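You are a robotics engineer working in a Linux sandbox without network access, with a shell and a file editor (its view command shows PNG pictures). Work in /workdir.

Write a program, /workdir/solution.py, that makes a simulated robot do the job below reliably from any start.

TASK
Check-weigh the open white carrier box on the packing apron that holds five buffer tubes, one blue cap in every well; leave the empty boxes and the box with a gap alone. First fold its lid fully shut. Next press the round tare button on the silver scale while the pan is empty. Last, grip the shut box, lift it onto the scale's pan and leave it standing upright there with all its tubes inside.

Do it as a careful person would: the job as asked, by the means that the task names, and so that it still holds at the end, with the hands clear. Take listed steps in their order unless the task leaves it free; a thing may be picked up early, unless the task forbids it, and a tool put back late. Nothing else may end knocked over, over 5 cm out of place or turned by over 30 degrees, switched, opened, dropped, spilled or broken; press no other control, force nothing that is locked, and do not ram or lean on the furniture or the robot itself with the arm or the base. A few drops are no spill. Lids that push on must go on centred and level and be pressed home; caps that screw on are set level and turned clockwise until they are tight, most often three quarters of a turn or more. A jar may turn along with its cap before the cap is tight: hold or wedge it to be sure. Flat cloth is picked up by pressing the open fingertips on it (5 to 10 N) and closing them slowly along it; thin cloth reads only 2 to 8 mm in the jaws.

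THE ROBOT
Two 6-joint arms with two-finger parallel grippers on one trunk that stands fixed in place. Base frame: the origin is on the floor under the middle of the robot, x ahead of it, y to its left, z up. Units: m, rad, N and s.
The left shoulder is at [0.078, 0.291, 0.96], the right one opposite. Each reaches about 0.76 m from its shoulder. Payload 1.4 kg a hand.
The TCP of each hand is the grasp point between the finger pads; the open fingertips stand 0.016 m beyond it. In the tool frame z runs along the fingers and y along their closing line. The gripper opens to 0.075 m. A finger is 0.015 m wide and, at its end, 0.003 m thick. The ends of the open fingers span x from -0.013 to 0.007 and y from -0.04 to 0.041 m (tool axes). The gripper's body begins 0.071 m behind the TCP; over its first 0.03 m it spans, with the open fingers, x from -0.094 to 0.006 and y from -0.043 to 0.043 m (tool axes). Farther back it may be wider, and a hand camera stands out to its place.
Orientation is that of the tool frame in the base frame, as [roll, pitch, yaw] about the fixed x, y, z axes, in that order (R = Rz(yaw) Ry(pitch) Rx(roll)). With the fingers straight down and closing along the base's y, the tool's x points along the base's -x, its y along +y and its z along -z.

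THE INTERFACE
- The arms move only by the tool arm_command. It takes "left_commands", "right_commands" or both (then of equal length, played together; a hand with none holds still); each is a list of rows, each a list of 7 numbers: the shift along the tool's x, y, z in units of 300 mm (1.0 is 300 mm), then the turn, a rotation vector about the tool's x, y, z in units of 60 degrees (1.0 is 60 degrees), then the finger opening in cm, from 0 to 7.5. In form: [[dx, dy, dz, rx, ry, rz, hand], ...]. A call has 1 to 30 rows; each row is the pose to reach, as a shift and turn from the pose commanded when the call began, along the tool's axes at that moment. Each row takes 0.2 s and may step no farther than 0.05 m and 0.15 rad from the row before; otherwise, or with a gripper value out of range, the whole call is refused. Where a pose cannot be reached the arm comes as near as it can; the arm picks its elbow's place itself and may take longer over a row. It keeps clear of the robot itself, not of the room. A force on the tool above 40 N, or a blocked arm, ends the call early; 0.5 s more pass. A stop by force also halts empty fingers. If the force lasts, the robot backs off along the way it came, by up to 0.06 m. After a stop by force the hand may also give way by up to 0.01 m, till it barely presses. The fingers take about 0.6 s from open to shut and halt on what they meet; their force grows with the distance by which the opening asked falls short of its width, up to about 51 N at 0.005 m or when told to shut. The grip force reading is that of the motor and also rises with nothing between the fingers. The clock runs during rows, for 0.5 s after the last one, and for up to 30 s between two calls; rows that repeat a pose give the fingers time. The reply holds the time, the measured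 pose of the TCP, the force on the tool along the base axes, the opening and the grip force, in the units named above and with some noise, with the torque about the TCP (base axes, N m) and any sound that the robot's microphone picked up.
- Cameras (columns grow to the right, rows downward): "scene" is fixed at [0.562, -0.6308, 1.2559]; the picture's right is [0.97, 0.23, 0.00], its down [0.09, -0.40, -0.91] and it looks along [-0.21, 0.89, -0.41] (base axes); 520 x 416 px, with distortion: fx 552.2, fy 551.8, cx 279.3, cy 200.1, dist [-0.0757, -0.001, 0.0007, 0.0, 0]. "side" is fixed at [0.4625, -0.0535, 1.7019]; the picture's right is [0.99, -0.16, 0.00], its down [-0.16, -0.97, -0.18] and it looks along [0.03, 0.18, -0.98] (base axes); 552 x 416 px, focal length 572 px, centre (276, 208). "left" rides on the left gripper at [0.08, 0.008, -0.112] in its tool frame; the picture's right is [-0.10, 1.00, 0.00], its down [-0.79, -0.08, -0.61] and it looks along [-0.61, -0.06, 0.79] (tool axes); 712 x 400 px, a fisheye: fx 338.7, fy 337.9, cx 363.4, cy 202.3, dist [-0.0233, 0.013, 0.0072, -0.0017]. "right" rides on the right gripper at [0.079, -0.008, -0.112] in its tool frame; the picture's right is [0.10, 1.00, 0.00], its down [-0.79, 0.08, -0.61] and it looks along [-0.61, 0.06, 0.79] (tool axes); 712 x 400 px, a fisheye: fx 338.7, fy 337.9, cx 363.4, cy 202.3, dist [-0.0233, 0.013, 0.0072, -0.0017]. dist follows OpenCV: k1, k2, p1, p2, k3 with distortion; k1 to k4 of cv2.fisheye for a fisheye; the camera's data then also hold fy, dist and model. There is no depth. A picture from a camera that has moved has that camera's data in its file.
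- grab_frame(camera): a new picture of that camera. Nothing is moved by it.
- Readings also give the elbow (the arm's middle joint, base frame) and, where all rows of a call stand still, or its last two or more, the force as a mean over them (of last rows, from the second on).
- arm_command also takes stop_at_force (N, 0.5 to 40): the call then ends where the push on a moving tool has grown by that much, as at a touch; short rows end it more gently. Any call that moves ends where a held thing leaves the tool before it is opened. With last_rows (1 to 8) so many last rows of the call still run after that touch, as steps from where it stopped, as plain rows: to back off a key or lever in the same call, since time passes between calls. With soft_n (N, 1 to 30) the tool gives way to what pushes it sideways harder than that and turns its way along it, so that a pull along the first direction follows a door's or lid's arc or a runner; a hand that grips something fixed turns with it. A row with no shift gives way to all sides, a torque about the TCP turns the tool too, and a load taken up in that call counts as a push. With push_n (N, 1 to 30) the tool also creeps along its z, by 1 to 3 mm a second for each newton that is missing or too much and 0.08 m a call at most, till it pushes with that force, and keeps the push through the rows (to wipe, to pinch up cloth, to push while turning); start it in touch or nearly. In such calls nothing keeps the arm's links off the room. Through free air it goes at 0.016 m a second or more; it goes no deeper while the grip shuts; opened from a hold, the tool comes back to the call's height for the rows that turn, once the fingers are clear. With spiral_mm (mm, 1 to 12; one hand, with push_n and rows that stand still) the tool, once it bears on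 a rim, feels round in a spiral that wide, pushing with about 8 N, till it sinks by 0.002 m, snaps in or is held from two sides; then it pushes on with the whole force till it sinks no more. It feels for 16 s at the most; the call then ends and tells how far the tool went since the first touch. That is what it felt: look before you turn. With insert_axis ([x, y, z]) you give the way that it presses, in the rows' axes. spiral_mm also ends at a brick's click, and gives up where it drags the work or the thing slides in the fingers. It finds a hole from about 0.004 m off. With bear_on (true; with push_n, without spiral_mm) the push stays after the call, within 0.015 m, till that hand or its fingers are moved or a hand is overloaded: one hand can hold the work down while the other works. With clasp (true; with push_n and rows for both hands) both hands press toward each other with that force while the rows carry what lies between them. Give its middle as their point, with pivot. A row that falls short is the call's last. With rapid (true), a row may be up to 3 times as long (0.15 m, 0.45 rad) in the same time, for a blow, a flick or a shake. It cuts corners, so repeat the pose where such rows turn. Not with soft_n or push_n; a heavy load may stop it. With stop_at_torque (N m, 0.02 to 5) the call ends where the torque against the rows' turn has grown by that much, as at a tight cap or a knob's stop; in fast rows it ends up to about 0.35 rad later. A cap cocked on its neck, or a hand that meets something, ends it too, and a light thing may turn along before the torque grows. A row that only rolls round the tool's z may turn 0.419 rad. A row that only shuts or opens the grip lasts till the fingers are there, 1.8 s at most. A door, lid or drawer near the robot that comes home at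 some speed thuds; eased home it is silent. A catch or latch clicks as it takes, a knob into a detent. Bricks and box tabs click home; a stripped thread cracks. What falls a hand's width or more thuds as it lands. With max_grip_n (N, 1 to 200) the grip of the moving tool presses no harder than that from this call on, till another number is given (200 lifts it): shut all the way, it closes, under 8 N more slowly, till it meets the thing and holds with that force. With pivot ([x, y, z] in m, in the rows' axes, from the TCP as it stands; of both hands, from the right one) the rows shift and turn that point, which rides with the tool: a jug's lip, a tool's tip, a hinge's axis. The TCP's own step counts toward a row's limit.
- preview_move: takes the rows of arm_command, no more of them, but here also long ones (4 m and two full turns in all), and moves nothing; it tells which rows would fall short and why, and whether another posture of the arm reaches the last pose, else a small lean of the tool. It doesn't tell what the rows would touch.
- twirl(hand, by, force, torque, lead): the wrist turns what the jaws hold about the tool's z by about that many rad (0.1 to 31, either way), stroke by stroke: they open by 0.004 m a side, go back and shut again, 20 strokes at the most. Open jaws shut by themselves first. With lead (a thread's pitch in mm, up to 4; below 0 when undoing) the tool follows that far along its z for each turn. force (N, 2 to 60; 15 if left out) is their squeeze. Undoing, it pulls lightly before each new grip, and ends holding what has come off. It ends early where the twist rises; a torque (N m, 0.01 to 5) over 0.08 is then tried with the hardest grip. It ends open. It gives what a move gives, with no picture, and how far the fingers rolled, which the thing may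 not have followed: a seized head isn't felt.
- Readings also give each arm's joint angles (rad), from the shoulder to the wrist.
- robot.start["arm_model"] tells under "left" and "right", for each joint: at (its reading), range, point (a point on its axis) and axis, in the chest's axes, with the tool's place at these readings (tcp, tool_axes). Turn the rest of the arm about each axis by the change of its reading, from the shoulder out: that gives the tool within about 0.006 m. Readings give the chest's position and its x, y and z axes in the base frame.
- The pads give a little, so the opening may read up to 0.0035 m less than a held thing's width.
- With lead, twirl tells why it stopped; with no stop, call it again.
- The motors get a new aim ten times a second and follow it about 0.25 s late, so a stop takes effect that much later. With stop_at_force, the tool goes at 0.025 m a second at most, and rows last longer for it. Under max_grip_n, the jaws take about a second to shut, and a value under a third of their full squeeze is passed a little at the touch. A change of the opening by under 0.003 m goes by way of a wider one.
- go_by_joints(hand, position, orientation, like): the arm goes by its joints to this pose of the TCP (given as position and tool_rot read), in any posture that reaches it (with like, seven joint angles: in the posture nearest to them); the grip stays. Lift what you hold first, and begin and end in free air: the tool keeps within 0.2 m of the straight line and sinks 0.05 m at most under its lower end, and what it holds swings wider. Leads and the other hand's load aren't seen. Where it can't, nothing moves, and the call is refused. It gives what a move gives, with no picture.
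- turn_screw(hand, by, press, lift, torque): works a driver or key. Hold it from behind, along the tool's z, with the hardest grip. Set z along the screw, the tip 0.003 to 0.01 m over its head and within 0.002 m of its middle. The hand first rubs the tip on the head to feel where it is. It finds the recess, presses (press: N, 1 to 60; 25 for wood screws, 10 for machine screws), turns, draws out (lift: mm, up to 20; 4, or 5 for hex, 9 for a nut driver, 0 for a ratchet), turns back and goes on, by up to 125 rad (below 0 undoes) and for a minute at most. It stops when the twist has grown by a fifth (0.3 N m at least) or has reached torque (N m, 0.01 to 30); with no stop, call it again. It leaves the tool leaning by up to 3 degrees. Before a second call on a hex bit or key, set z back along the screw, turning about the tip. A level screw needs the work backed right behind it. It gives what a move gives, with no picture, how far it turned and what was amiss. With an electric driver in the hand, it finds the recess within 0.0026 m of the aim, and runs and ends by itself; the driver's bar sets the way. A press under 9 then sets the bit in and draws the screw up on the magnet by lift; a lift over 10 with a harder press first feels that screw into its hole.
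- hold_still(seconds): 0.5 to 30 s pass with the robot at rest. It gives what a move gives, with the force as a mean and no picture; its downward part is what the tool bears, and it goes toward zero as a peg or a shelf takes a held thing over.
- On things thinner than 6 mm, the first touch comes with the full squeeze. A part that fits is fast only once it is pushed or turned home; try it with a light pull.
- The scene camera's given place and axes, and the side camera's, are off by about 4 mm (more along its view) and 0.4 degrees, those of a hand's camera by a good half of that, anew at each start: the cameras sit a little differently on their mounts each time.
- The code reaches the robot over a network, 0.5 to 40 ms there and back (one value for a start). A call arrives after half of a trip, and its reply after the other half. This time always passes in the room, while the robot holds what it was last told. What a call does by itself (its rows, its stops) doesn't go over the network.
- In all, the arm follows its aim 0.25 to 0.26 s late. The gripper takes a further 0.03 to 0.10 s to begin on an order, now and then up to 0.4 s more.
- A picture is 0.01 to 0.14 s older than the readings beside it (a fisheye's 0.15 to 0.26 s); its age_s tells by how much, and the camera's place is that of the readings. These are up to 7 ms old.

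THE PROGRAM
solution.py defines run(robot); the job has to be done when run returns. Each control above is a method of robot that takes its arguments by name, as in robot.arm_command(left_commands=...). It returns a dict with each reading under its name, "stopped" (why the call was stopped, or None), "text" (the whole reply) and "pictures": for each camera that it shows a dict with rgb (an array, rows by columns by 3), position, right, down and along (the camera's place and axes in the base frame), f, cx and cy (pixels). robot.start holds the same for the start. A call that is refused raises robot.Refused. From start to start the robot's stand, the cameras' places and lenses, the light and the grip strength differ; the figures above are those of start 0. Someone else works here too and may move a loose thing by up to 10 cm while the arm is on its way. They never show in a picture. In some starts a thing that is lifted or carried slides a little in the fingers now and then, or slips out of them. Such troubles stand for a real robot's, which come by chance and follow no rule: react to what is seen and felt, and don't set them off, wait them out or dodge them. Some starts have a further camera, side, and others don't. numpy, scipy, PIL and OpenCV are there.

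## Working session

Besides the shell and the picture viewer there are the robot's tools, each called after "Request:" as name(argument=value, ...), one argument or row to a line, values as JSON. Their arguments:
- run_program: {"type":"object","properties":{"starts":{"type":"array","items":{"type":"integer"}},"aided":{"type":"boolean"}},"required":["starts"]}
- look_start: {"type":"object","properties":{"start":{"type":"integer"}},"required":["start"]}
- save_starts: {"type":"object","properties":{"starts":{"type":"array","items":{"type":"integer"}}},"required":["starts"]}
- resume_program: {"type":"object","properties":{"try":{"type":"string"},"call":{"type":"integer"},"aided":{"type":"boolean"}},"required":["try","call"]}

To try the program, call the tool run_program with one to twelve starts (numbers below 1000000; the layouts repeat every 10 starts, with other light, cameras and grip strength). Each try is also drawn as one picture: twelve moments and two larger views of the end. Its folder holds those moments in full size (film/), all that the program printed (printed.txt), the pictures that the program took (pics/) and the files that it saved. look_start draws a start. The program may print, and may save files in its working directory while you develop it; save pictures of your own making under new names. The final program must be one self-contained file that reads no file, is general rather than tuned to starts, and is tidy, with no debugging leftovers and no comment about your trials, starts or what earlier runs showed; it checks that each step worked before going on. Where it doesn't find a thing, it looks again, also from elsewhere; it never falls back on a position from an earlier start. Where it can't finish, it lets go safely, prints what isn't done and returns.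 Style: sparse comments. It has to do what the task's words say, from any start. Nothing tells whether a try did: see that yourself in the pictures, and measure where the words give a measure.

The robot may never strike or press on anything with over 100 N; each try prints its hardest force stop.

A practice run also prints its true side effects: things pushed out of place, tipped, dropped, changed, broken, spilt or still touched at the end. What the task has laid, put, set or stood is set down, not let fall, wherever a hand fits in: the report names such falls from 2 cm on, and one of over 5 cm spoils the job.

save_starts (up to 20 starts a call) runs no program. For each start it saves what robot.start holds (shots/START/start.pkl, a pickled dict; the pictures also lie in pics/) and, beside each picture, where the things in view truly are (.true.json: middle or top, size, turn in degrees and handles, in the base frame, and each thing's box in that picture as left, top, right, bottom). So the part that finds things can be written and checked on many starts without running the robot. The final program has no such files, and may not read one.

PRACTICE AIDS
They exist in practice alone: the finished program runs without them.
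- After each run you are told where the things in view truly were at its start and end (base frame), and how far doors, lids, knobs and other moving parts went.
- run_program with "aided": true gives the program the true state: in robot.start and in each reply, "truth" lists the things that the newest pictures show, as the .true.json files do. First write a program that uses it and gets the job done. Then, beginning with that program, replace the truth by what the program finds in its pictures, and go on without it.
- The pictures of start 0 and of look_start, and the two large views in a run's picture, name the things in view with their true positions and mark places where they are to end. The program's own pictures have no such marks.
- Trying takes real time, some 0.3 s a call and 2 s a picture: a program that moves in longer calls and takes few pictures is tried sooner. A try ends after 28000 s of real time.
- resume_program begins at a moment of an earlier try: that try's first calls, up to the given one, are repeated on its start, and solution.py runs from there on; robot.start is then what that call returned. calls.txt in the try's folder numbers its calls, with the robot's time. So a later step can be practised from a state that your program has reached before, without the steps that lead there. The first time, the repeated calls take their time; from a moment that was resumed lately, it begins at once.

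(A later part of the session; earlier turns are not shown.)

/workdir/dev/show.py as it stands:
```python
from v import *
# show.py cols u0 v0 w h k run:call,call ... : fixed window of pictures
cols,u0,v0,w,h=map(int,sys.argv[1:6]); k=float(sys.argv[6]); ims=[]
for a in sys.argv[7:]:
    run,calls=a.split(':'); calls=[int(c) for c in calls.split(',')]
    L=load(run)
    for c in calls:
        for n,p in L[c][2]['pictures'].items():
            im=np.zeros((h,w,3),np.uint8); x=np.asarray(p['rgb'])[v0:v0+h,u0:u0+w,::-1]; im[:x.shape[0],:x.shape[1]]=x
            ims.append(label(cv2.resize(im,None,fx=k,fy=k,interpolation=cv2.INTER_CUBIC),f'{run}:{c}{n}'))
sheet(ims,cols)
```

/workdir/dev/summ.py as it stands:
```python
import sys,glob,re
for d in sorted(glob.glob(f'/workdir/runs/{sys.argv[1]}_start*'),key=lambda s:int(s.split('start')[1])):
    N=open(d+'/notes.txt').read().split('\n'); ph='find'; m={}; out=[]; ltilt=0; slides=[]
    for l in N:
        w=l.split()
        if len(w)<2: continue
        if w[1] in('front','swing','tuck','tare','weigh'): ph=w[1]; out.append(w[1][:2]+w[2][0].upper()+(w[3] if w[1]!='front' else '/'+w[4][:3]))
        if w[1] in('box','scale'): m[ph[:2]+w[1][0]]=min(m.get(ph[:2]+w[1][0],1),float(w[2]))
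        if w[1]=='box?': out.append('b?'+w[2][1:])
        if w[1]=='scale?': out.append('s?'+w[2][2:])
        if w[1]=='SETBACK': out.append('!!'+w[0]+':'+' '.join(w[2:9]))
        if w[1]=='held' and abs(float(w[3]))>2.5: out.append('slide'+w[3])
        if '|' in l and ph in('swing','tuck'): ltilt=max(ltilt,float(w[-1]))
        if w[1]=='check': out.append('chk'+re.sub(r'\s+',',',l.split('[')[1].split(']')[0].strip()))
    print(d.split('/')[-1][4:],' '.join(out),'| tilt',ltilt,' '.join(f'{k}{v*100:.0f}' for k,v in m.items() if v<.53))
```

Request:
run_program(
  starts=[18,19,20,21,22,23,24,25,26,27,28,29],
  aided=true,
)

```text
start 18: the program ran to its end; ended at 159 s after 167 calls; force stops 0; side effects: none; picture: runs/015_start18/film.png
truly, at the start (base frame, m): box lid middle [0.55, 0.117, 0.883], turned to 120.0 degrees (shut 0.0, open 115.0); check scale tare button middle [0.462, -0.145, 0.839], slid to -0.0 (shut 0.0, open 0.002); carrier box middle [0.55, 0.1, 0.845], turned 0.0 degrees; check scale pan top [0.538, -0.1, 0.838], turned -90.0 degrees; check scale middle [0.52, -0.1, 0.829], turned -90.0 degrees; packed small tube middle [0.52, 0.1, 0.845], turned 0.0 degrees; packed small tube middle [0.535, 0.1, 0.845], turned 37.0 degrees; packed small tube middle [0.55, 0.1, 0.845], turned 74.0 degrees; packed small tube middle [0.565, 0.1, 0.845], turned 111.0 degrees; packed small tube middle [0.58, 0.1, 0.845], turned 148.0 degrees; loose small tube middle [0.64, -0.052, 0.826], turned 1.0 degrees; racked small tube middle [0.669, -0.124, 0.846], turned -147.0 degrees
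truly, at the end (base frame, m): box lid middle [0.537, -0.102, 0.889], turned to -0.0 degrees (shut 0.0, open 115.0); check scale tare button middle [0.462, -0.145, 0.839], slid to -0.0 (shut 0.0, open 0.002); carrier box middle [0.539, -0.101, 0.863], turned -60.0 degrees; check scale pan top [0.538, -0.1, 0.838], turned -90.0 degrees; packed small tube middle [0.546, -0.113, 0.863], turned 51.0 degrees; packed small tube middle [0.54, -0.101, 0.863], turned 14.0 degrees; packed small tube middle [0.532, -0.088, 0.863], turned -24.0 degrees; packed small tube middle [0.554, -0.127, 0.863], turned 87.0 degrees; packed small tube middle [0.525, -0.075, 0.863], turned -60.0 degrees; check scale middle [0.52, -0.1, 0.829], turned -90.0 degrees; racked small tube middle [0.675, -0.228, 0.846], turned -55.0 degrees; racked small tube middle [0.673, -0.202, 0.846], turned -78.0 degrees; racked small tube middle [0.672, -0.176, 0.846], turned -101.0 degrees; racked small tube middle [0.671, -0.15, 0.846], turned -124.0 degrees; racked small tube middle [0.669, -0.124, 0.846], turned -147.0 degrees; top drawer middle [0.492, 0.14, 0.655], slid to 0.0 (shut 0.0, open 0.34)
truly, parts that move: box lid turns from 0 (shut) to 115 (open) degrees: 120 at the start, -0 to 120 on the way, -0 at the end; check scale tare button slides from 0 (shut) to 2 (open) mm: -0 at the start, -0 to 2 on the way, -0 at the end; box lid turns from 0 (shut) to 115 (open) degrees: 120 at the start, 116.9 to 120 on the way, 117 at the end; box lid turns from 0 (shut) to 115 (open) degrees: 120 at the start, 120 to 120 on the way, 120 at the end; box lid turns from 0 (shut) to 115 (open) degrees: 120 at the start, 120 to 120 on the way, 120 at the end; top drawer slides from 0 (shut) to 340 (open)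 mm: 0 at the start, 0 to 0 on the way, 0 at the end; box lid turns from 0 (shut) to 115 (open) degrees: 108.7 at the start, 21.7 to 108.7 on the way, 21.7 at the end; box lid turns from 0 (shut) to 115 (open) degrees: 13 at the start, 9.1 to 13 on the way, 9.1 at the end
Done: the shut box stands on the tared scale.

start 19: the program ran to its end; ended at 149 s after 158 calls; force stops 0; side effects: none; picture: runs/015_start19/film.png
truly, at the start (base frame, m): box lid middle [0.55, 0.067, 0.883], turned to 120.0 degrees (shut 0.0, open 115.0); check scale tare button middle [0.462, -0.195, 0.839], slid to -0.0 (shut 0.0, open 0.002); carrier box middle [0.55, 0.05, 0.845], turned 0.0 degrees; check scale pan top [0.538, -0.15, 0.838], turned -90.0 degrees; check scale middle [0.52, -0.15, 0.829], turned -90.0 degrees; packed small tube middle [0.52, 0.05, 0.845], turned 0.0 degrees; packed small tube middle [0.535, 0.05, 0.845], turned 37.0 degrees; packed small tube middle [0.55, 0.05, 0.845], turned 74.0 degrees; packed small tube middle [0.565, 0.05, 0.845], turned 111.0 degrees; packed small tube middle [0.58, 0.05, 0.845], turned 148.0 degrees; loose small tube middle [0.64, -0.102, 0.826], turned 1.0 degrees; racked small tube middle [0.669, -0.174, 0.846], turned -147.0 degrees; racked small tube middle [0.671, -0.2, 0.846], turned -124.0 degrees; racked small tube middle [0.672, -0.226, 0.846], turned -101.0 degrees; racked small tube middle [0.673, -0.252, 0.846], turned -78.0 degrees; racked small tube middle [0.675, -0.278, 0.846], turned -55.0 degrees
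truly, at the end (base frame, m): box lid middle [0.541, -0.152, 0.889], turned to -0.0 degrees (shut 0.0, open 115.0); check scale tare button middle [0.462, -0.195, 0.839], slid to -0.0 (shut 0.0, open 0.002); carrier box middle [0.539, -0.151, 0.863], turned 60.0 degrees; check scale pan top [0.538, -0.15, 0.838], turned -90.0 degrees; packed small tube middle [0.523, -0.177, 0.863], turned 60.0 degrees; packed small tube middle [0.531, -0.164, 0.863], turned 97.0 degrees; packed small tube middle [0.539, -0.151, 0.863], turned 134.0 degrees; check scale middle [0.52, -0.15, 0.829], turned -90.0 degrees; packed small tube middle [0.546, -0.138, 0.863], turned 171.0 degrees; packed small tube middle [0.554, -0.125, 0.863], turned -152.0 degrees; racked small tube middle [0.672, -0.226, 0.846], turned -101.0 degrees; racked small tube middle [0.671, -0.2, 0.846], turned -124.0 degrees; racked small tube middle [0.673, -0.252, 0.846], turned -78.0 degrees; racked small tube middle [0.669, -0.174, 0.846], turned -147.0 degrees; racked small tube middle [0.675, -0.278, 0.846], turned -55.0 degrees; loose small tube middle [0.64, -0.102, 0.826], turned 1.0 degrees
truly, parts that move: box lid turns from 0 (shut) to 115 (open) degrees: 120 at the start, -0 to 120 on the way, -0 at the end; check scale tare button slides from 0 (shut) to 2 (open) mm: -0 at the start, -0 to 2 on the way, -0 at the end; box lid turns from 0 (shut) to 115 (open) degrees: 120 at the start, 118.8 to 120 on the way, 118.8 at the end; box lid turns from 0 (shut) to 115 (open) degrees: 120 at the start, 120 to 120 on the way, 120 at the end; top drawer slides from 0 (shut) to 340 (open) mm: 0 at the start, 0 to 0 on the way, 0 at the end; check button slides from 0 (shut) to 4 (open) mm: -0 at the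 start, -0 to -0 on the way, -0 at the end; box lid turns from 0 (shut) to 115 (open) degrees: 120 at the start, 120 to 120 on the way, 120 at the end; box lid turns from 0 (shut) to 115 (open) degrees: 101.8 at the start, 22.4 to 101.8 on the way, 22.4 at the end
Done: the shut box stands on the tared scale.

start 20: the program ran to its end; ended at 154 s after 161 calls; force stops 0; side effects: none; picture: runs/015_start20/film.png
truly, at the start (base frame, m): box lid middle [0.6, 0.167, 0.883], turned to 120.0 degrees (shut 0.0, open 115.0); check scale tare button middle [0.512, -0.095, 0.839], slid to -0.0 (shut 0.0, open 0.002); carrier box middle [0.6, 0.15, 0.845], turned 0.0 degrees; check scale pan top [0.588, -0.05, 0.838], turned -90.0 degrees; packed small tube middle [0.57, 0.15, 0.845], turned 0.0 degrees; packed small tube middle [0.585, 0.15, 0.845], turned 37.0 degrees; packed small tube middle [0.6, 0.15, 0.845], turned 74.0 degrees; packed small tube middle [0.615, 0.15, 0.845], turned 111.0 degrees; check scale middle [0.57, -0.05, 0.829], turned -90.0 degrees; packed small tube middle [0.63, 0.15, 0.845], turned 148.0 degrees; top drawer middle [0.542, 0.19, 0.655], slid to 0.0 (shut 0.0, open 0.34)
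truly, at the end (base frame, m): box lid middle [0.588, -0.048, 0.889], turned to -0.0 degrees (shut 0.0, open 115.0); check scale tare button middle [0.512, -0.095, 0.839], slid to -0.0 (shut 0.0, open 0.002); carrier box middle [0.59, -0.047, 0.863], turned -50.0 degrees; check scale pan top [0.588, -0.05, 0.838], turned -90.0 degrees; packed small tube middle [0.572, -0.023, 0.863], turned -51.0 degrees; packed small tube middle [0.581, -0.035, 0.863], turned -13.0 degrees; check scale middle [0.57, -0.05, 0.829], turned -90.0 degrees; packed small tube middle [0.591, -0.046, 0.863], turned 24.0 degrees; packed small tube middle [0.6, -0.058, 0.863], turned 60.0 degrees; packed small tube middle [0.61, -0.07, 0.863], turned 97.0 degrees; top drawer middle [0.542, 0.19, 0.655], slid to 0.0 (shut 0.0, open 0.34)
truly, parts that move: box lid turns from 0 (shut) to 115 (open) degrees: 120 at the start, -0 to 120 on the way, -0 at the end; check scale tare button slides from 0 (shut) to 2 (open) mm: -0 at the start, -0 to 2 on the way, -0 at the end; top drawer slides from 0 (shut) to 340 (open) mm: 0 at the start, 0 to 0 on the way, 0 at the end; box lid turns from 0 (shut) to 115 (open) degrees: 120 at the start, 21 to 120 on the way, 21 at the end; box lid turns from 0 (shut) to 115 (open) degrees: 120 at the start, 120 to 120 on the way, 120 at the end; box lid turns from 0 (shut) to 115 (open) degrees: 120 at the start, 120 to 120 on the way, 120 at the end; box lid turns from 0 (shut) to 115 (open) degrees: 21 at the start, 20.2 to 21 on the way, 20.2 at the end; box lid turns from 0 (shut) to 115 (open) degrees: 12.6 at the start, 11.7 to 12.6 on the way, 11.7 at the end
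Done: the shut box stands on the tared scale.

start 21: the program crashed; ended at 118 s after 115 calls; force stops 0; side effects: none; picture: runs/015_start21/film.png
truly, at the start (base frame, m): box lid middle [0.55, 0.067, 0.883], turned to 120.0 degrees (shut 0.0, open 115.0); check scale tare button middle [0.462, -0.195, 0.839], slid to -0.0 (shut 0.0, open 0.002); carrier box middle [0.55, 0.05, 0.845], turned 0.0 degrees; check scale pan top [0.538, -0.15, 0.838], turned -90.0 degrees; check scale middle [0.52, -0.15, 0.829], turned -90.0 degrees; packed small tube middle [0.52, 0.05, 0.845], turned 0.0 degrees; packed small tube middle [0.535, 0.05, 0.845], turned 37.0 degrees; packed small tube middle [0.55, 0.05, 0.845], turned 74.0 degrees; packed small tube middle [0.565, 0.05, 0.845], turned 111.0 degrees; packed small tube middle [0.58, 0.05, 0.845], turned 148.0 degrees; loose small tube middle [0.64, -0.102, 0.826], turned 1.0 degrees; racked small tube middle [0.669, -0.174, 0.846], turned -147.0 degrees; racked small tube middle [0.671, -0.2, 0.846], turned -124.0 degrees; racked small tube middle [0.672, -0.226, 0.846], turned -101.0 degrees; racked small tube middle [0.673, -0.252, 0.846], turned -78.0 degrees; racked small tube middle [0.675, -0.278, 0.846], turned -55.0 degrees
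truly, at the end (base frame, m): box lid middle [0.552, 0.046, 0.871], turned to -0.0 degrees (shut 0.0, open 115.0); check scale tare button middle [0.462, -0.195, 0.839], slid to -0.0 (shut 0.0, open 0.002); carrier box middle [0.552, 0.048, 0.845], turned 0.0 degrees; check scale pan top [0.538, -0.15, 0.838], turned -90.0 degrees; packed small tube middle [0.522, 0.048, 0.845], turned 0.0 degrees; packed small tube middle [0.537, 0.048, 0.845], turned 37.0 degrees; packed small tube middle [0.552, 0.048, 0.845], turned 74.0 degrees; packed small tube middle [0.567, 0.048, 0.845], turned 111.0 degrees; packed small tube middle [0.582, 0.048, 0.845], turned 148.0 degrees; box lid middle [0.702, 0.097, 0.883], turned to 120.0 degrees (shut 0.0, open 115.0); carrier box middle [0.685, 0.095, 0.845], turned -82.0 degrees; check scale middle [0.52, -0.15, 0.829], turned -90.0 degrees; loose small tube middle [0.64, -0.102, 0.826], turned 1.0 degrees; box lid middle [0.717, -0.05, 0.889], turned to 120.0 degrees (shut 0.0, open 115.0); carrier box middle [0.7, -0.05, 0.851], turned -90.0 degrees; packed small tube middle [0.762, 0.05, 0.845], turned 52.0 degrees
truly, parts that move: box lid turns from 0 (shut) to 115 (open) degrees: 120 at the start, -0 to 120 on the way, -0 at the end; check scale tare button slides from 0 (shut) to 2 (open) mm: -0 at the start, -0 to 2 on the way, -0 at the end; box lid turns from 0 (shut) to 115 (open) degrees: 120 at the start, 120 to 120 on the way, 120 at the end; box lid turns from 0 (shut) to 115 (open) degrees: 120 at the start, 120 to 120 on the way, 120 at the end; top drawer slides from 0 (shut) to 340 (open) mm: 0 at the start, 0 to 0 on the way, 0 at the end; check button slides from 0 (shut) to 4 (open) mm: -0 at the start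, -0 to -0 on the way, -0 at the end; box lid turns from 0 (shut) to 115 (open) degrees: 120 at the start, 120 to 120 on the way, 120 at the end; box lid turns from 0 (shut) to 115 (open) degrees: 117.3 at the start, 6.4 to 117.3 on the way, 6.4 at the end
Setback: the box is not where it was
Traceback (most recent call last):
  File "solution.py", line 1157, in run
    try: _run(REC)
         ~~~~^^^^^
  File "solution.py", line 1112, in run
    done = succeeds(job.work)
  File "solution.py", line 1103, in succeeds
    step()
    ~~~~^^
  File "solution.py", line 1085, in work
    self.weigh()
    ~~~~~~~~~~^^
  File "solution.py", line 1046, in weigh
    held = self.pick_up(hand, tilt)
  File "solution.py", line 962, in pick_up
    self.fix_box(hand, far=True)
    ~~~~~~~~~~~~^^^^^^^^^^^^^^^^
  File "solution.py", line 809, in fix_box
    self.box = hand.level_by(self.see_box(view, 0.03, turn_sd=4) if far else self.see_box(view, 0.012))
                             ~~~~~~~~~~~~^^^^^^^^^^^^^^^^^^^^^^^
  File "solution.py", line 799, in see_box
    fit, lid = fit_box(view, self.box, self.lid, reach, shift_sd, turn_sd)
               ~~~~~~~^^^^^^^^^^^^^^^^^^^^^^^^^^^^^^^^^^^^^^^^^^^^^^^^^^^^
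  File "solution.py", line 450, in fit_box
    outline = box_outline(5 * round(lid_angle(view, fit.pose) / 5))
                              ~~~~~^^^^^^^^^^^^^^^^^^^^^^^^^^^^^^^
ValueError: cannot convert float NaN to integer

start 22: the program ran to its end; ended at 144 s after 155 calls; force stops 0; side effects: none; picture: runs/015_start22/film.png
truly, at the start (base frame, m): box lid middle [0.55, 0.117, 0.883], turned to 120.0 degrees (shut 0.0, open 115.0); check scale tare button middle [0.462, -0.145, 0.839], slid to -0.0 (shut 0.0, open 0.002); carrier box middle [0.55, 0.1, 0.845], turned 0.0 degrees; check scale pan top [0.538, -0.1, 0.838], turned -90.0 degrees; packed small tube middle [0.52, 0.1, 0.845], turned 0.0 degrees; packed small tube middle [0.535, 0.1, 0.845], turned 37.0 degrees; packed small tube middle [0.55, 0.1, 0.845], turned 74.0 degrees; packed small tube middle [0.565, 0.1, 0.845], turned 111.0 degrees; check scale middle [0.52, -0.1, 0.829], turned -90.0 degrees; packed small tube middle [0.58, 0.1, 0.845], turned 148.0 degrees; top drawer middle [0.492, 0.14, 0.655], slid to 0.0 (shut 0.0, open 0.34); box lid middle [0.702, 0.147, 0.883], turned to 120.0 degrees (shut 0.0, open 115.0); carrier box middle [0.685, 0.145, 0.845], turned -82.0 degrees; loose small tube middle [0.64, -0.052, 0.826], turned 1.0 degrees
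truly, at the end (base frame, m): box lid middle [0.54, -0.103, 0.889], turned to -0.0 degrees (shut 0.0, open 115.0); check scale tare button middle [0.462, -0.145, 0.839], slid to -0.0 (shut 0.0, open 0.002); carrier box middle [0.542, -0.102, 0.863], turned -60.0 degrees; check scale pan top [0.538, -0.1, 0.838], turned -90.0 degrees; packed small tube middle [0.543, -0.101, 0.863], turned 13.0 degrees; packed small tube middle [0.55, -0.115, 0.863], turned 50.0 degrees; packed small tube middle [0.535, -0.088, 0.863], turned -24.0 degrees; packed small tube middle [0.558, -0.127, 0.863], turned 87.0 degrees; packed small tube middle [0.528, -0.075, 0.863], turned -61.0 degrees; check scale middle [0.52, -0.1, 0.829], turned -90.0 degrees; racked small tube middle [0.675, -0.228, 0.846], turned -55.0 degrees; racked small tube middle [0.673, -0.202, 0.846], turned -78.0 degrees; racked small tube middle [0.672, -0.176, 0.846], turned -101.0 degrees; racked small tube middle [0.671, -0.15, 0.846], turned -124.0 degrees; racked small tube middle [0.669, -0.124, 0.846], turned -147.0 degrees; loose small tube middle [0.64, -0.052, 0.826], turned 1.0 degrees
truly, parts that move: box lid turns from 0 (shut) to 115 (open) degrees: 120 at the start, 120 to 120 on the way, 120 at the end; check scale tare button slides from 0 (shut) to 2 (open) mm: -0 at the start, -0 to 2 on the way, -0 at the end; top drawer slides from 0 (shut) to 340 (open) mm: 0 at the start, 0 to 0 on the way, 0 at the end; box lid turns from 0 (shut) to 115 (open) degrees: 120 at the start, 120 to 120 on the way, 120 at the end; box lid turns from 0 (shut) to 115 (open) degrees: 120 at the start, -0 to 120 on the way, -0 at the end; box lid turns from 0 (shut) to 115 (open) degrees: 120 at the start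, 120 to 120 on the way, 120 at the end; box lid turns from 0 (shut) to 115 (open) degrees: 120 at the start, 120 to 120 on the way, 120 at the end; box lid turns from 0 (shut) to 115 (open) degrees: 104.8 at the start, 17 to 104.8 on the way, 17 at the end
Done: the shut box stands on the tared scale.

start 23: the program ran to its end; ended at 158 s after 168 calls; force stops 0; side effects: none; picture: runs/015_start23/film.png
truly, at the start (base frame, m): box lid middle [0.6, 0.167, 0.883], turned to 120.0 degrees (shut 0.0, open 115.0); check scale tare button middle [0.512, -0.095, 0.839], slid to -0.0 (shut 0.0, open 0.002); carrier box middle [0.6, 0.15, 0.845], turned 0.0 degrees; check scale pan top [0.588, -0.05, 0.838], turned -90.0 degrees; check scale middle [0.57, -0.05, 0.829], turned -90.0 degrees; packed small tube middle [0.57, 0.15, 0.845], turned 0.0 degrees; red-capped old-lot tube middle [0.73, -0.281, 0.83], turned -101.0 degrees; packed small tube middle [0.585, 0.15, 0.845], turned 37.0 degrees; steel tray middle [0.735, -0.285, 0.828], turned -95.0 degrees; loose small tube middle [0.735, -0.311, 0.83], turned -78.0 degrees; loose small tube middle [0.736, -0.245, 0.83], turned -113.0 degrees; racked small tube middle [0.725, -0.178, 0.846], turned -55.0 degrees; packed small tube middle [0.6, 0.15, 0.845], turned 74.0 degrees; racked small tube middle [0.723, -0.152, 0.846], turned -78.0 degrees; packed small tube middle [0.615, 0.15, 0.845], turned 111.0 degrees; racked small tube middle [0.722, -0.126, 0.846], turned -101.0 degrees
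truly, at the end (base frame, m): box lid middle [0.589, -0.05, 0.889], turned to -0.0 degrees (shut 0.0, open 115.0); check scale tare button middle [0.512, -0.095, 0.839], slid to -0.0 (shut 0.0, open 0.002); carrier box middle [0.591, -0.049, 0.863], turned -60.0 degrees; check scale pan top [0.588, -0.05, 0.838], turned -90.0 degrees; packed small tube middle [0.606, -0.075, 0.863], turned 88.0 degrees; packed small tube middle [0.599, -0.062, 0.863], turned 51.0 degrees; packed small tube middle [0.591, -0.049, 0.863], turned 14.0 degrees; check scale middle [0.57, -0.05, 0.829], turned -90.0 degrees; packed small tube middle [0.584, -0.036, 0.863], turned -23.0 degrees; packed small tube middle [0.576, -0.023, 0.863], turned -60.0 degrees; top drawer middle [0.542, 0.19, 0.655], slid to 0.0 (shut 0.0, open 0.34)
truly, parts that move: box lid turns from 0 (shut) to 115 (open) degrees: 120 at the start, -0 to 120 on the way, -0 at the end; check scale tare button slides from 0 (shut) to 2 (open) mm: -0 at the start, -0 to 2 on the way, -0 at the end; top drawer slides from 0 (shut) to 340 (open) mm: 0 at the start, 0 to 0 on the way, 0 at the end; box lid turns from 0 (shut) to 115 (open) degrees: 120 at the start, 17.7 to 120 on the way, 17.7 at the end; box lid turns from 0 (shut) to 115 (open) degrees: 120 at the start, 120 to 120 on the way, 120 at the end; box lid turns from 0 (shut) to 115 (open) degrees: 120 at the start, 120 to 120 on the way, 120 at the end; box lid turns from 0 (shut) to 115 (open) degrees: 16 at the start, 15.2 to 16 on the way, 15.2 at the end; box lid turns from 0 (shut) to 115 (open) degrees: 13.2 at the start, -0 to 13.2 on the way, -0 at the end
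Done: the shut box stands on the tared scale.

start 24: the program ran to its end; ended at 167 s after 181 calls; force stops 0; side effects: none; picture: runs/015_start24/film.png
truly, at the start (base frame, m): box lid middle [0.55, 0.067, 0.883], turned to 120.0 degrees (shut 0.0, open 115.0); check scale tare button middle [0.462, -0.195, 0.839], slid to -0.0 (shut 0.0, open 0.002); carrier box middle [0.55, 0.05, 0.845], turned 0.0 degrees; check scale pan top [0.538, -0.15, 0.838], turned -90.0 degrees; check scale middle [0.52, -0.15, 0.829], turned -90.0 degrees; packed small tube middle [0.52, 0.05, 0.845], turned 0.0 degrees; packed small tube middle [0.535, 0.05, 0.845], turned 37.0 degrees; packed small tube middle [0.55, 0.05, 0.845], turned 74.0 degrees; packed small tube middle [0.565, 0.05, 0.845], turned 111.0 degrees; packed small tube middle [0.58, 0.05, 0.845], turned 148.0 degrees; loose small tube middle [0.64, -0.102, 0.826], turned 1.0 degrees; racked small tube middle [0.669, -0.174, 0.846], turned -147.0 degrees; racked small tube middle [0.671, -0.2, 0.846], turned -124.0 degrees; racked small tube middle [0.672, -0.226, 0.846], turned -101.0 degrees; racked small tube middle [0.673, -0.252, 0.846], turned -78.0 degrees; racked small tube middle [0.675, -0.278, 0.846], turned -55.0 degrees
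truly, at the end (base frame, m): box lid middle [0.542, -0.153, 0.889], turned to -0.0 degrees (shut 0.0, open 115.0); check scale tare button middle [0.462, -0.195, 0.839], slid to -0.0 (shut 0.0, open 0.002); carrier box middle [0.541, -0.152, 0.863], turned 60.0 degrees; check scale pan top [0.538, -0.15, 0.838], turned -90.0 degrees; packed small tube middle [0.526, -0.178, 0.863], turned 60.0 degrees; packed small tube middle [0.533, -0.165, 0.863], turned 97.0 degrees; packed small tube middle [0.541, -0.152, 0.863], turned 134.0 degrees; check scale middle [0.52, -0.15, 0.829], turned -90.0 degrees; packed small tube middle [0.548, -0.139, 0.863], turned 171.0 degrees; packed small tube middle [0.556, -0.126, 0.863], turned -152.0 degrees; racked small tube middle [0.672, -0.226, 0.846], turned -101.0 degrees; racked small tube middle [0.671, -0.2, 0.846], turned -124.0 degrees; racked small tube middle [0.673, -0.252, 0.846], turned -78.0 degrees; racked small tube middle [0.669, -0.174, 0.846], turned -147.0 degrees; racked small tube middle [0.675, -0.278, 0.846], turned -55.0 degrees; loose small tube middle [0.64, -0.102, 0.826], turned 1.0 degrees
truly, parts that move: box lid turns from 0 (shut) to 115 (open) degrees: 120 at the start, -0 to 120 on the way, -0 at the end; check scale tare button slides from 0 (shut) to 2 (open) mm: -0 at the start, -0 to 2 on the way, -0 at the end; box lid turns from 0 (shut) to 115 (open) degrees: 120 at the start, 120 to 120 on the way, 120 at the end; box lid turns from 0 (shut) to 115 (open) degrees: 120 at the start, 120 to 120 on the way, 120 at the end; top drawer slides from 0 (shut) to 340 (open) mm: 0 at the start, 0 to 0 on the way, 0 at the end; check button slides from 0 (shut) to 4 (open) mm: -0 at the start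, -0 to -0 on the way, -0 at the end; box lid turns from 0 (shut) to 115 (open) degrees: 120 at the start, 120 to 120 on the way, 120 at the end; box lid turns from 0 (shut) to 115 (open) degrees: 112.3 at the start, 19.3 to 112.3 on the way, 19.3 at the end
Setback: the tare button didn't click
Done: the shut box stands on the tared scale.

start 25: the program ran to its end; ended at 155 s after 162 calls; force stops 0; side effects: none; picture: runs/015_start25/film.png
truly, at the start (base frame, m): box lid middle [0.55, 0.117, 0.883], turned to 120.0 degrees (shut 0.0, open 115.0); check scale tare button middle [0.462, -0.145, 0.839], slid to -0.0 (shut 0.0, open 0.002); carrier box middle [0.55, 0.1, 0.845], turned 0.0 degrees; check scale pan top [0.538, -0.1, 0.838], turned -90.0 degrees; check scale middle [0.52, -0.1, 0.829], turned -90.0 degrees; packed small tube middle [0.52, 0.1, 0.845], turned 0.0 degrees; packed small tube middle [0.535, 0.1, 0.845], turned 37.0 degrees; packed small tube middle [0.55, 0.1, 0.845], turned 74.0 degrees; packed small tube middle [0.565, 0.1, 0.845], turned 111.0 degrees; packed small tube middle [0.58, 0.1, 0.845], turned 148.0 degrees; loose small tube middle [0.64, -0.052, 0.826], turned 1.0 degrees; racked small tube middle [0.669, -0.124, 0.846], turned -147.0 degrees
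truly, at the end (base frame, m): box lid middle [0.541, -0.1, 0.889], turned to -0.0 degrees (shut 0.0, open 115.0); check scale tare button middle [0.462, -0.145, 0.839], slid to -0.0 (shut 0.0, open 0.002); carrier box middle [0.542, -0.099, 0.863], turned -60.0 degrees; check scale pan top [0.538, -0.1, 0.838], turned -90.0 degrees; packed small tube middle [0.534, -0.086, 0.863], turned -22.0 degrees; packed small tube middle [0.55, -0.112, 0.863], turned 51.0 degrees; packed small tube middle [0.543, -0.098, 0.863], turned 14.0 degrees; packed small tube middle [0.557, -0.125, 0.863], turned 88.0 degrees; packed small tube middle [0.526, -0.073, 0.863], turned -57.0 degrees; check scale middle [0.52, -0.1, 0.829], turned -90.0 degrees; racked small tube middle [0.675, -0.228, 0.846], turned -55.0 degrees; racked small tube middle [0.673, -0.202, 0.846], turned -78.0 degrees; racked small tube middle [0.672, -0.176, 0.846], turned -101.0 degrees; racked small tube middle [0.671, -0.15, 0.846], turned -124.0 degrees; racked small tube middle [0.669, -0.124, 0.846], turned -147.0 degrees; top drawer middle [0.492, 0.14, 0.655], slid to 0.0 (shut 0.0, open 0.34)
truly, parts that move: box lid turns from 0 (shut) to 115 (open) degrees: 120 at the start, -0 to 120 on the way, -0 at the end; check scale tare button slides from 0 (shut) to 2 (open) mm: -0 at the start, -0 to 2 on the way, -0 at the end; box lid turns from 0 (shut) to 115 (open) degrees: 120 at the start, 119.8 to 120 on the way, 119.8 at the end; box lid turns from 0 (shut) to 115 (open) degrees: 120 at the start, 120 to 120 on the way, 120 at the end; box lid turns from 0 (shut) to 115 (open) degrees: 120 at the start, 120 to 120 on the way, 120 at the end; top drawer slides from 0 (shut) to 340 (open)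 mm: 0 at the start, 0 to 0 on the way, 0 at the end; box lid turns from 0 (shut) to 115 (open) degrees: 106.6 at the start, 18.3 to 106.6 on the way, 18.3 at the end; box lid turns from 0 (shut) to 115 (open) degrees: 16.6 at the start, 16.6 to 16.6 on the way, 16.6 at the end
Done: the shut box stands on the tared scale.

start 26: the program ran to its end; ended at 155 s after 164 calls; force stops 0; side effects: none; picture: runs/015_start26/film.png
truly, at the start (base frame, m): box lid middle [0.6, 0.167, 0.883], turned to 120.0 degrees (shut 0.0, open 115.0); check scale tare button middle [0.512, -0.095, 0.839], slid to -0.0 (shut 0.0, open 0.002); carrier box middle [0.6, 0.15, 0.845], turned 0.0 degrees; check scale pan top [0.588, -0.05, 0.838], turned -90.0 degrees; packed small tube middle [0.57, 0.15, 0.845], turned 0.0 degrees; packed small tube middle [0.585, 0.15, 0.845], turned 37.0 degrees; check scale middle [0.57, -0.05, 0.829], turned -90.0 degrees; packed small tube middle [0.6, 0.15, 0.845], turned 74.0 degrees; packed small tube middle [0.615, 0.15, 0.845], turned 111.0 degrees; packed small tube middle [0.63, 0.15, 0.845], turned 148.0 degrees
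truly, at the end (base frame, m): box lid middle [0.589, -0.054, 0.889], turned to -0.0 degrees (shut 0.0, open 115.0); check scale tare button middle [0.512, -0.095, 0.839], slid to -0.0 (shut 0.0, open 0.002); carrier box middle [0.591, -0.053, 0.863], turned -60.0 degrees; check scale pan top [0.588, -0.05, 0.838], turned -90.0 degrees; packed small tube middle [0.598, -0.066, 0.863], turned 51.0 degrees; packed small tube middle [0.606, -0.079, 0.863], turned 88.0 degrees; packed small tube middle [0.591, -0.053, 0.863], turned 14.0 degrees; packed small tube middle [0.583, -0.04, 0.863], turned -23.0 degrees; check scale middle [0.57, -0.05, 0.829], turned -90.0 degrees; packed small tube middle [0.575, -0.027, 0.863], turned -60.0 degrees; top drawer middle [0.542, 0.19, 0.655], slid to 0.0 (shut 0.0, open 0.34)
truly, parts that move: box lid turns from 0 (shut) to 115 (open) degrees: 120 at the start, -0 to 120 on the way, -0 at the end; check scale tare button slides from 0 (shut) to 2 (open) mm: -0 at the start, -0 to 2 on the way, -0 at the end; box lid turns from 0 (shut) to 115 (open) degrees: 120 at the start, 120 to 120 on the way, 120 at the end; box lid turns from 0 (shut) to 115 (open) degrees: 120 at the start, 120 to 120 on the way, 120 at the end; top drawer slides from 0 (shut) to 340 (open) mm: 0 at the start, 0 to 0 on the way, 0 at the end; box lid turns from 0 (shut) to 115 (open) degrees: 120 at the start, 120 to 120 on the way, 120 at the end; box lid turns from 0 (shut) to 115 (open) degrees: 118 at the start, 19.6 to 118 on the way, 19.6 at the end; box lid turns from 0 (shut) to 115 (open) degrees: 13.7 at the start, 13.7 to 13.7 on the way, 13.7 at the end
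Done: the shut box stands on the tared scale.

start 27: the program ran to its end; ended at 159 s after 173 calls; force stops 0; side effects: none; picture: runs/015_start27/film.png
truly, at the start (base frame, m): box lid middle [0.55, 0.067, 0.883], turned to 120.0 degrees (shut 0.0, open 115.0); check scale tare button middle [0.462, -0.195, 0.839], slid to -0.0 (shut 0.0, open 0.002); carrier box middle [0.55, 0.05, 0.845], turned 0.0 degrees; check scale pan top [0.538, -0.15, 0.838], turned -90.0 degrees; packed small tube middle [0.52, 0.05, 0.845], turned 0.0 degrees; packed small tube middle [0.535, 0.05, 0.845], turned 37.0 degrees; check scale middle [0.52, -0.15, 0.829], turned -90.0 degrees; packed small tube middle [0.55, 0.05, 0.845], turned 74.0 degrees; packed small tube middle [0.565, 0.05, 0.845], turned 111.0 degrees; packed small tube middle [0.58, 0.05, 0.845], turned 148.0 degrees; top drawer middle [0.492, 0.09, 0.655], slid to 0.0 (shut 0.0, open 0.34); loose small tube middle [0.64, -0.101, 0.826], turned 1.0 degrees
truly, at the end (base frame, m): box lid middle [0.543, -0.153, 0.889], turned to -0.0 degrees (shut 0.0, open 115.0); check scale tare button middle [0.462, -0.195, 0.839], slid to -0.0 (shut 0.0, open 0.002); carrier box middle [0.541, -0.152, 0.863], turned 60.0 degrees; check scale pan top [0.538, -0.15, 0.838], turned -90.0 degrees; packed small tube middle [0.526, -0.178, 0.863], turned 60.0 degrees; packed small tube middle [0.533, -0.165, 0.863], turned 97.0 degrees; packed small tube middle [0.541, -0.152, 0.863], turned 134.0 degrees; check scale middle [0.52, -0.15, 0.829], turned -90.0 degrees; packed small tube middle [0.548, -0.139, 0.863], turned 171.0 degrees; packed small tube middle [0.556, -0.126, 0.863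], turned -152.0 degrees; racked small tube middle [0.672, -0.226, 0.846], turned -101.0 degrees; racked small tube middle [0.671, -0.2, 0.846], turned -124.0 degrees; racked small tube middle [0.673, -0.252, 0.846], turned -78.0 degrees; racked small tube middle [0.669, -0.174, 0.846], turned -147.0 degrees; racked small tube middle [0.675, -0.278, 0.846], turned -55.0 degrees; loose small tube middle [0.64, -0.101, 0.826], turned 1.0 degrees
truly, parts that move: box lid turns from 0 (shut) to 115 (open) degrees: 120 at the start, -0 to 120 on the way, -0 at the end; check scale tare button slides from 0 (shut) to 2 (open) mm: -0 at the start, -0 to 2 on the way, -0 at the end; top drawer slides from 0 (shut) to 340 (open) mm: 0 at the start, 0 to 0 on the way, 0 at the end; box lid turns from 0 (shut) to 115 (open) degrees: 120 at the start, 120 to 120 on the way, 120 at the end; box lid turns from 0 (shut) to 115 (open) degrees: 120 at the start, 120 to 120 on the way, 120 at the end; check button slides from 0 (shut) to 4 (open) mm: -0 at the start, -0 to -0 on the way, -0 at the end; box lid turns from 0 (shut) to 115 (open) degrees: 120 at the start, 120 to 120 on the way, 120 at the end; box lid turns from 0 (shut) to 115 (open) degrees: 102 at the start, 18.8 to 102 on the way, 18.8 at the end
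Done: the shut box stands on the tared scale.

start 28: the program ran to its end; ended at 151 s after 160 calls; force stops 0; side effects: none; picture: runs/015_start28/film.png
truly, at the start (base frame, m): box lid middle [0.55, 0.117, 0.883], turned to 120.0 degrees (shut 0.0, open 115.0); check scale tare button middle [0.462, -0.145, 0.839], slid to -0.0 (shut 0.0, open 0.002); carrier box middle [0.55, 0.1, 0.845], turned 0.0 degrees; check scale pan top [0.538, -0.1, 0.838], turned -90.0 degrees; packed small tube middle [0.52, 0.1, 0.845], turned 0.0 degrees; packed small tube middle [0.535, 0.1, 0.845], turned 37.0 degrees; check scale middle [0.52, -0.1, 0.829], turned -90.0 degrees; packed small tube middle [0.55, 0.1, 0.845], turned 74.0 degrees; packed small tube middle [0.565, 0.1, 0.845], turned 111.0 degrees; packed small tube middle [0.58, 0.1, 0.845], turned 148.0 degrees; top drawer middle [0.492, 0.14, 0.655], slid to 0.0 (shut 0.0, open 0.34); loose small tube middle [0.64, -0.052, 0.826], turned 1.0 degrees; box lid middle [0.702, 0.147, 0.883], turned to 120.0 degrees (shut 0.0, open 115.0); carrier box middle [0.685, 0.145, 0.845], turned -82.0 degrees; racked small tube middle [0.669, -0.124, 0.846], turned -147.0 degrees
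truly, at the end (base frame, m): box lid middle [0.538, -0.103, 0.889], turned to -0.0 degrees (shut 0.0, open 115.0); check scale tare button middle [0.462, -0.145, 0.839], slid to -0.0 (shut 0.0, open 0.002); carrier box middle [0.54, -0.102, 0.863], turned -61.0 degrees; check scale pan top [0.538, -0.1, 0.838], turned -90.0 degrees; packed small tube middle [0.54, -0.102, 0.863], turned 13.0 degrees; packed small tube middle [0.547, -0.116, 0.863], turned 50.0 degrees; packed small tube middle [0.533, -0.089, 0.863], turned -24.0 degrees; packed small tube middle [0.555, -0.129, 0.863], turned 87.0 degrees; packed small tube middle [0.525, -0.076, 0.863], turned -61.0 degrees; check scale middle [0.52, -0.1, 0.829], turned -90.0 degrees; racked small tube middle [0.675, -0.228, 0.846], turned -55.0 degrees; racked small tube middle [0.673, -0.202, 0.846], turned -78.0 degrees; racked small tube middle [0.672, -0.176, 0.846], turned -101.0 degrees; racked small tube middle [0.671, -0.15, 0.846], turned -124.0 degrees; racked small tube middle [0.669, -0.124, 0.846], turned -147.0 degrees; top drawer middle [0.492, 0.14, 0.655], slid to 0.0 (shut 0.0, open 0.34)
truly, parts that move: box lid turns from 0 (shut) to 115 (open) degrees: 120 at the start, 120 to 120 on the way, 120 at the end; check scale tare button slides from 0 (shut) to 2 (open) mm: -0 at the start, -0 to 2 on the way, -0 at the end; top drawer slides from 0 (shut) to 340 (open) mm: 0 at the start, 0 to 0 on the way, 0 at the end; box lid turns from 0 (shut) to 115 (open) degrees: 120 at the start, 120 to 120 on the way, 120 at the end; box lid turns from 0 (shut) to 115 (open) degrees: 120 at the start, -0 to 120 on the way, -0 at the end; box lid turns from 0 (shut) to 115 (open) degrees: 120 at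 the start, 120 to 120 on the way, 120 at the end; box lid turns from 0 (shut) to 115 (open) degrees: 121.1 at the start, 121 to 121.1 on the way, 121 at the end; box lid turns from 0 (shut) to 115 (open) degrees: 102.6 at the start, 17.9 to 102.6 on the way, 17.9 at the end
Done: the shut box stands on the tared scale.

start 29: the program ran to its end; ended at 202 s after 203 calls; force stops 0; side effects: none; picture: runs/015_start29/film.png
truly, at the start (base frame, m): box lid middle [0.55, 0.067, 0.883], turned to 120.0 degrees (shut 0.0, open 115.0); check scale tare button middle [0.462, -0.195, 0.839], slid to -0.0 (shut 0.0, open 0.002); carrier box middle [0.55, 0.05, 0.845], turned 0.0 degrees; check scale pan top [0.538, -0.15, 0.838], turned -90.0 degrees; check scale middle [0.52, -0.15, 0.829], turned -90.0 degrees; packed small tube middle [0.52, 0.05, 0.845], turned 0.0 degrees; packed small tube middle [0.535, 0.05, 0.845], turned 37.0 degrees; packed small tube middle [0.55, 0.05, 0.845], turned 74.0 degrees; packed small tube middle [0.565, 0.05, 0.845], turned 111.0 degrees; packed small tube middle [0.58, 0.05, 0.845], turned 148.0 degrees; loose small tube middle [0.64, -0.102, 0.826], turned 1.0 degrees; reset button middle [0.696, 0.477, 0.895], slid to -0.0 (shut 0.0, open 0.004)
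truly, at the end (base frame, m): box lid middle [0.552, -0.145, 0.889], turned to -0.0 degrees (shut 0.0, open 115.0); check scale tare button middle [0.462, -0.195, 0.839], slid to -0.0 (shut 0.0, open 0.002); carrier box middle [0.55, -0.143, 0.863], turned 59.0 degrees; check scale pan top [0.538, -0.15, 0.838], turned -90.0 degrees; packed small tube middle [0.534, -0.169, 0.863], turned 61.0 degrees; packed small tube middle [0.541, -0.157, 0.863], turned 96.0 degrees; check scale middle [0.52, -0.15, 0.829], turned -90.0 degrees; packed small tube middle [0.549, -0.143, 0.863], turned 134.0 degrees; packed small tube middle [0.557, -0.13, 0.863], turned 169.0 degrees; packed small tube middle [0.566, -0.117, 0.863], turned -157.0 degrees; racked small tube middle [0.672, -0.226, 0.846], turned -101.0 degrees; racked small tube middle [0.671, -0.2, 0.846], turned -124.0 degrees; racked small tube middle [0.673, -0.252, 0.846], turned -78.0 degrees; racked small tube middle [0.669, -0.174, 0.846], turned -147.0 degrees; racked small tube middle [0.675, -0.278, 0.846], turned -55.0 degrees; loose small tube middle [0.64, -0.102, 0.826], turned 1.0 degrees
truly, parts that move: box lid turns from 0 (shut) to 115 (open) degrees: 120 at the start, -0 to 120 on the way, -0 at the end; check scale tare button slides from 0 (shut) to 2 (open) mm: -0 at the start, -0 to 1.9 on the way, -0 at the end; reset button slides from 0 (shut) to 4 (open) mm: -0 at the start, -0 to -0 on the way, -0 at the end; box lid turns from 0 (shut) to 115 (open) degrees: 120 at the start, 120 to 120 on the way, 120 at the end; box lid turns from 0 (shut) to 115 (open) degrees: 120 at the start, 120 to 120 on the way, 120 at the end; top drawer slides from 0 (shut) to 340 (open) mm: 0 at the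 start, 0 to 0 on the way, 0 at the end; check button slides from 0 (shut) to 4 (open) mm: -0 at the start, -0 to -0 on the way, -0 at the end; box lid turns from 0 (shut) to 115 (open) degrees: 120 at the start, 120 to 120 on the way, 120 at the end
Setback: the box slid in the fingers
Done: the shut box stands on the tared scale.
```

```bash
cd /workdir && python dev/summ.py 015; echo; grep -B6 -A14 SETBACK runs/015_start21/notes.txt | cut -c1-140| grep -v '^ *File\|~~'; echo; sed -n '/tare/,/weigh/p' runs/015_start24/notes.txt | cut -c1-130; echo; sed -n '/gripped/,$p' runs/015_start29/notes.txt | cut -c1-140
```

```text
start18 b?.82 frL/7.0 swL40 tuL30 s?.46 s?.53 taR10 weL47 slide-6.2 chk2.,-3.3,0. | tilt 0 
start19 b?.72 frL/5.2 swL45 tuL35 s?.71 taR10 weR47 chk0.3,-0.5,0. | tilt 0 
start20 b?.67 frL/6.9 swL40 tuL35 s?.63 taR20 weL51 chk3.5,1.4,0. | tilt 0 swb49
start21 b?.27 b?.32 b?.26 b?.76 frL/6.9 swL40 tuL30 !!66:the box is not where it was b?.60 tuL30 s?.68 taR10 weR47 | tilt 0 tub30
start22 b?.76 frL/7.4 swL40 tuL30 s?.63 taR10 weL47 chk5.2,-4.2,0. | tilt 0 
start23 b?.64 frL/8.9 swL40 tuL35 s?.64 taR20 weL51 chk5.5,-3.6,0. | tilt 0 tub51
start24 b?.77 frL/7.6 swL45 tuL35 s?.72 taR10 !!103:the tare button didn't click taR10 weR47 chk2.2,-1.,0. | tilt 0 
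start25 b?.80 frL/7.2 swL40 tuL30 s?.70 taR10 weL47 chk6.1,-1.7,0. | tilt 0 
start26 b?.65 frL/4.7 swL40 tuL35 s?.56 taR20 weL51 chk4.6,-6.2,0. | tilt 0 web50
start27 b?.75 b?.11 b?.24 b?.75 frL/5.7 swL45 tuL35 s?.79 taR10 weR43 chk2.,-1.9,0. | tilt 5.0 swb40
start28 b?.84 frL/6.3 swL40 tuL30 s?.52 taR10 weL47 chk3.1,-4.8,0. | tilt 0 swb46
start29 b?.72 frL/5.0 swL40 tuL35 s?.74 taR10 weR47 slide-11.0 slide-40.1 !!141:the box slid in the fingers weR35 chk10.9,6.8,0. | tilt 0 web49

 53 box 0.69 lid 36.4 d [ 2.6  0.4 -3.6] [-1.2  1.2 -0. ] | lid 39.9 [550  49 845] 0 0
 56 box 0.66 lid 36.7 d [-4.3  1.2 -7.5] [0.5 0.5 0.1] | lid 39.9 [550  49 845] 0 0
 59 push [-3.3  0.2 13.1] [ -1.2   1.7 -10.4]  
 61 box 0.64 lid 1.8 d [ 0.7 -4.2 13.3] [ 0.2 -1.6 -0.7] | lid 3.9 [551  48 845] 0 0
 62 push [-1.2  3.  11.8] [ -3.    2.8 -17. ] 
 66 box 0.30 lid 41.5 d [ 15.6 -18.8   2.2] [-3.   1.5  1.1] | lid -0.0 [552  48 845] 0 0
 66 SETBACK the box is not where it was 
 71 box? 0.60 2.7 [16.  15.9 16.  16.  16. ] [550  40 866][-1 -1 -1] | lid -0.0 [552  48 845] 0 0
 71 tuck left 30 
 74 box 0.61 lid 0.00 d [11.1 12.1  3.9] [ 1.7 -0.5  0.3] | lid -0.0 [552  48 845] 0 0
 77 box 0.72 lid 0.00 d [2.8 0.5 1.6] [-0.1 -1.3 -0.1] | lid -0.0 [552  48 845] 0 0
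 81 push [-3.  -2.3 10.4] [ 0.2  0.4 -5. ]  
 83 box 0.77 lid 0.00 d [-1.2 -0.7  0.5] [-0.2 -0.2 -0.1] | lid -0.0 [552  48 845] 0 0
 84 push [-1.9 -2.   6.4] [-0.7  0.9 -9. ] 
 88 box 0.64 lid 0.00 d [  6.2 -14.   29.1] [ 2.  -0.3  2.2] | lid -0.0 [552  48 845] 0 0
 93 scale? (0.68 [ 525 -149  837][2 1 0]) 
 93 tare right 10 
 96 scale 0.66 d [ 0.1  2.6 -7.5] [ 0.3 -0.5 -0.5] 
 99 scale 0.67 d [-0.9  3.6  1.9] [-0.8  0.4  0.2] 
102 scale 0.62 d [-0.6 -0.1  2.1] [-0.9 -0.1  0.2] 
104 push [0.8 1.4 4.1] [-2.3 -0.8 -6.7]  

 82 tare right 10 
 85 scale 0.73 d [-1.3 -2.5  3.1] [ 2.7  0.3 -0.6] 
 88 scale 0.71 d [-0.8  0.9  1.8] [ 1.1 -0.3  0.3] 
 91 scale 0.66 d [0.  0.3 1.7] [-1.1  2.   0.1] 
 94 push [0.9 0.2 4.8] [-0.1  2.6 -4.4]  
 95 push [2.5 0.5 2.6] [-1.6  2.3 -5.2]  
 96 push [ 2.4  1.1 -0.3] [-1.4  1.7 -5.3]  
 97 push [ 2.4  1.  -1.8] [-1.5  1.8 -6.8]  
 98 push [ 2.5  0.7 -2.1] [-1.6  2.1 -9.5]  
 99 push [ 2.4  1.1 -2.2] [ -1.5   1.7 -12.4]  
100 push [ 2.5  0.8 -2.3] [ -1.5   2.  -15.3]  
101 push [ 2.8  1.3 -2.4] [ -1.8   1.5 -18.2]  
102 push [ 2.8  1.4 -2.5] [ -1.8   1.4 -21.1]  
103 SETBACK the tare button didn't click 
104 tare right 10 
107 scale 0.71 d [ 1.4  1.8 -3.9] [ 0.4 -1.8 -0.3] 
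110 scale 0.68 d [0.6 1.  1.5] [-0.4  0.5  0.1] 
113 scale 0.65 d [-1.3 -0.9  2.2] [-0.3  0.8  0.3] 
115 push [ 0.1 -0.8  4.8] [-0.9  1.7 -3.8]  
116 push [ 1.1 -0.5  2.6] [-1.8  1.4 -4.7]  
117 push [2.1 0.  0.5] [-2.7  0.8 -5.6]  
118 push [ 1.7 -0.1 -0.6] [-2.3  0.9 -7.5] click 
120 weigh right 47 60 

121 gripped 21.3 11.6 
123 box 0.60 lid 0.00 d [-0.9 -1.1  1.5] [-0.4  0.2 -0.2] | lid -0.0 [552  47 846] -1 0
123 top -0.80 
128 held 21.3 0.40 [-19.8   0.2 -17.1] [553  46 881][0 0 2] | lid -0.0 [550  46 855] -1 0
131 held 21.3 -11.0 [-20.1   0.2 -17.4] [553  13 881][ 0  0 13] | lid -0.0 [548  14 855] 9 1
132 down [-1.5 -0.   3.1] [ 3.3  0.4 13.8] 
134 held 21.3 -40.1 [-12.1   0.3  -9.8] [551  13 875][ 0  0 13] | lid -0.0 [548  13 860] 9 1
135 down [-0.5 -0.9  0.2] [ 3.1  0.5 13.8] 
136 down [-1.7 -1.1 -6.2] [ 1.9 -0.   4.2] 
138  | lid -0.0 [547  13 892] 9 1
141 SETBACK the box slid in the fingers 
144 weigh right 35 60 
147 scale 0.64 d [ 5.5 -3.9 -1.3] [ 0.1 -1.4  1.3] 
150 box 0.81 lid 0.00 d [-5.4  2.  -2. ] [-0.2  0.9  0.4] | lid -0.0 [546  13 845] 9 0
153 box 0.77 lid 0.00 d [ 1.3 -4.1  0.1] [ 0.1 -0.  -0.2] | lid -0.0 [546  13 845] 9 0
156 box 0.81 lid 0.00 d [-0.6 -0.1  0.1] [0.1 0.1 0. ] | lid -0.0 [546  13 845] 9 0
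156 top 0.40 
159 box 0.53 lid 0.00 d [-0.8  0.3  0.4] [ 0.3 -0.7  0. ] | lid -0.0 [546  13 845] 9 0
159 top 0.10 
164 gripped 21.3 13.0 
166 box 0.49 lid 0.00 d [-8.1  2.   7.6] [-1.   2.   1.6] | lid -0.0 [546  11 846] 8 0
166 top -6.5 
169 held 21.3 1.6 [ -8.5   3.  -23.5] [539  11 882][ 0  0 13] | lid -0.0 [545  10 855] 8 1
172 held 21.3 -0.20 [ -9.4   3.  -24.8] [540  -9 883][ 0  0 19] | lid -0.0 [544  -7 855] 14 1
175 held 21.3 0.10 [ -9.2   3.  -24.6] [539 -28 884][ 0  0 26] | lid -0.0 [544 -26 856] 21 1
178 held 21.3 0.10 [ -9.3   3.  -24.7] [540 -30 900][ 0  1 26] | lid -0.0 [544 -28 872] 21 1
181 held 21.3 0.10 [ -9.4   3.  -24.8] [543 -87 899][ 0  0 44] | lid -0.0 [546 -84 872] 40 2
184 held 21.3 0.10 [ -9.4   3.  -24.9] [ 545 -145  902][ 0  0 63] | lid -0.0 [ 546 -140  876] 59 2
186 scale 0.71 d [ 1.7 -3.7 -1.5] [ 1.1 -0.4  0.4] 
189 scale 0.71 d [-0.2  0.3 -0.6] [-0.  -0.2 -0. ] 
190 down [ 0.3 -0.1  4.7] [-0.9 -1.8 -5.8] 
192 held 21.3 -0.20 [ -9.5   3.  -24.9] [ 546 -149  890][ 0  0 64] | lid -0.0 [ 547 -144  864] 59 1
193 down [2.2 1.  3.3] [ -3.4  -3.2 -10. ] 
194 down [2.4 1.  3. ] [ -5.6  -4.1 -16.9] 
196  | lid -0.0 [ 550 -143  863] 59 0
202 box 0.87 lid 0.00 d [ 5.7 -1.1  4.9] [-0.3  0.1 -0.5] | lid -0.0 [ 550 -143  863] 59 0
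202 scale 0.70 d [-4.7  1.4  0.8] [0.1 0.2 0. ] 
202 check [10.9  6.8  0. ] 4.3 0.56 
```

```bash
cd /workdir/dev && python show.py 4 190 0 330 320 1.15 015_start29:128,131,134,166 015_start21:56,61,66,88
```

```text
(no output)
```

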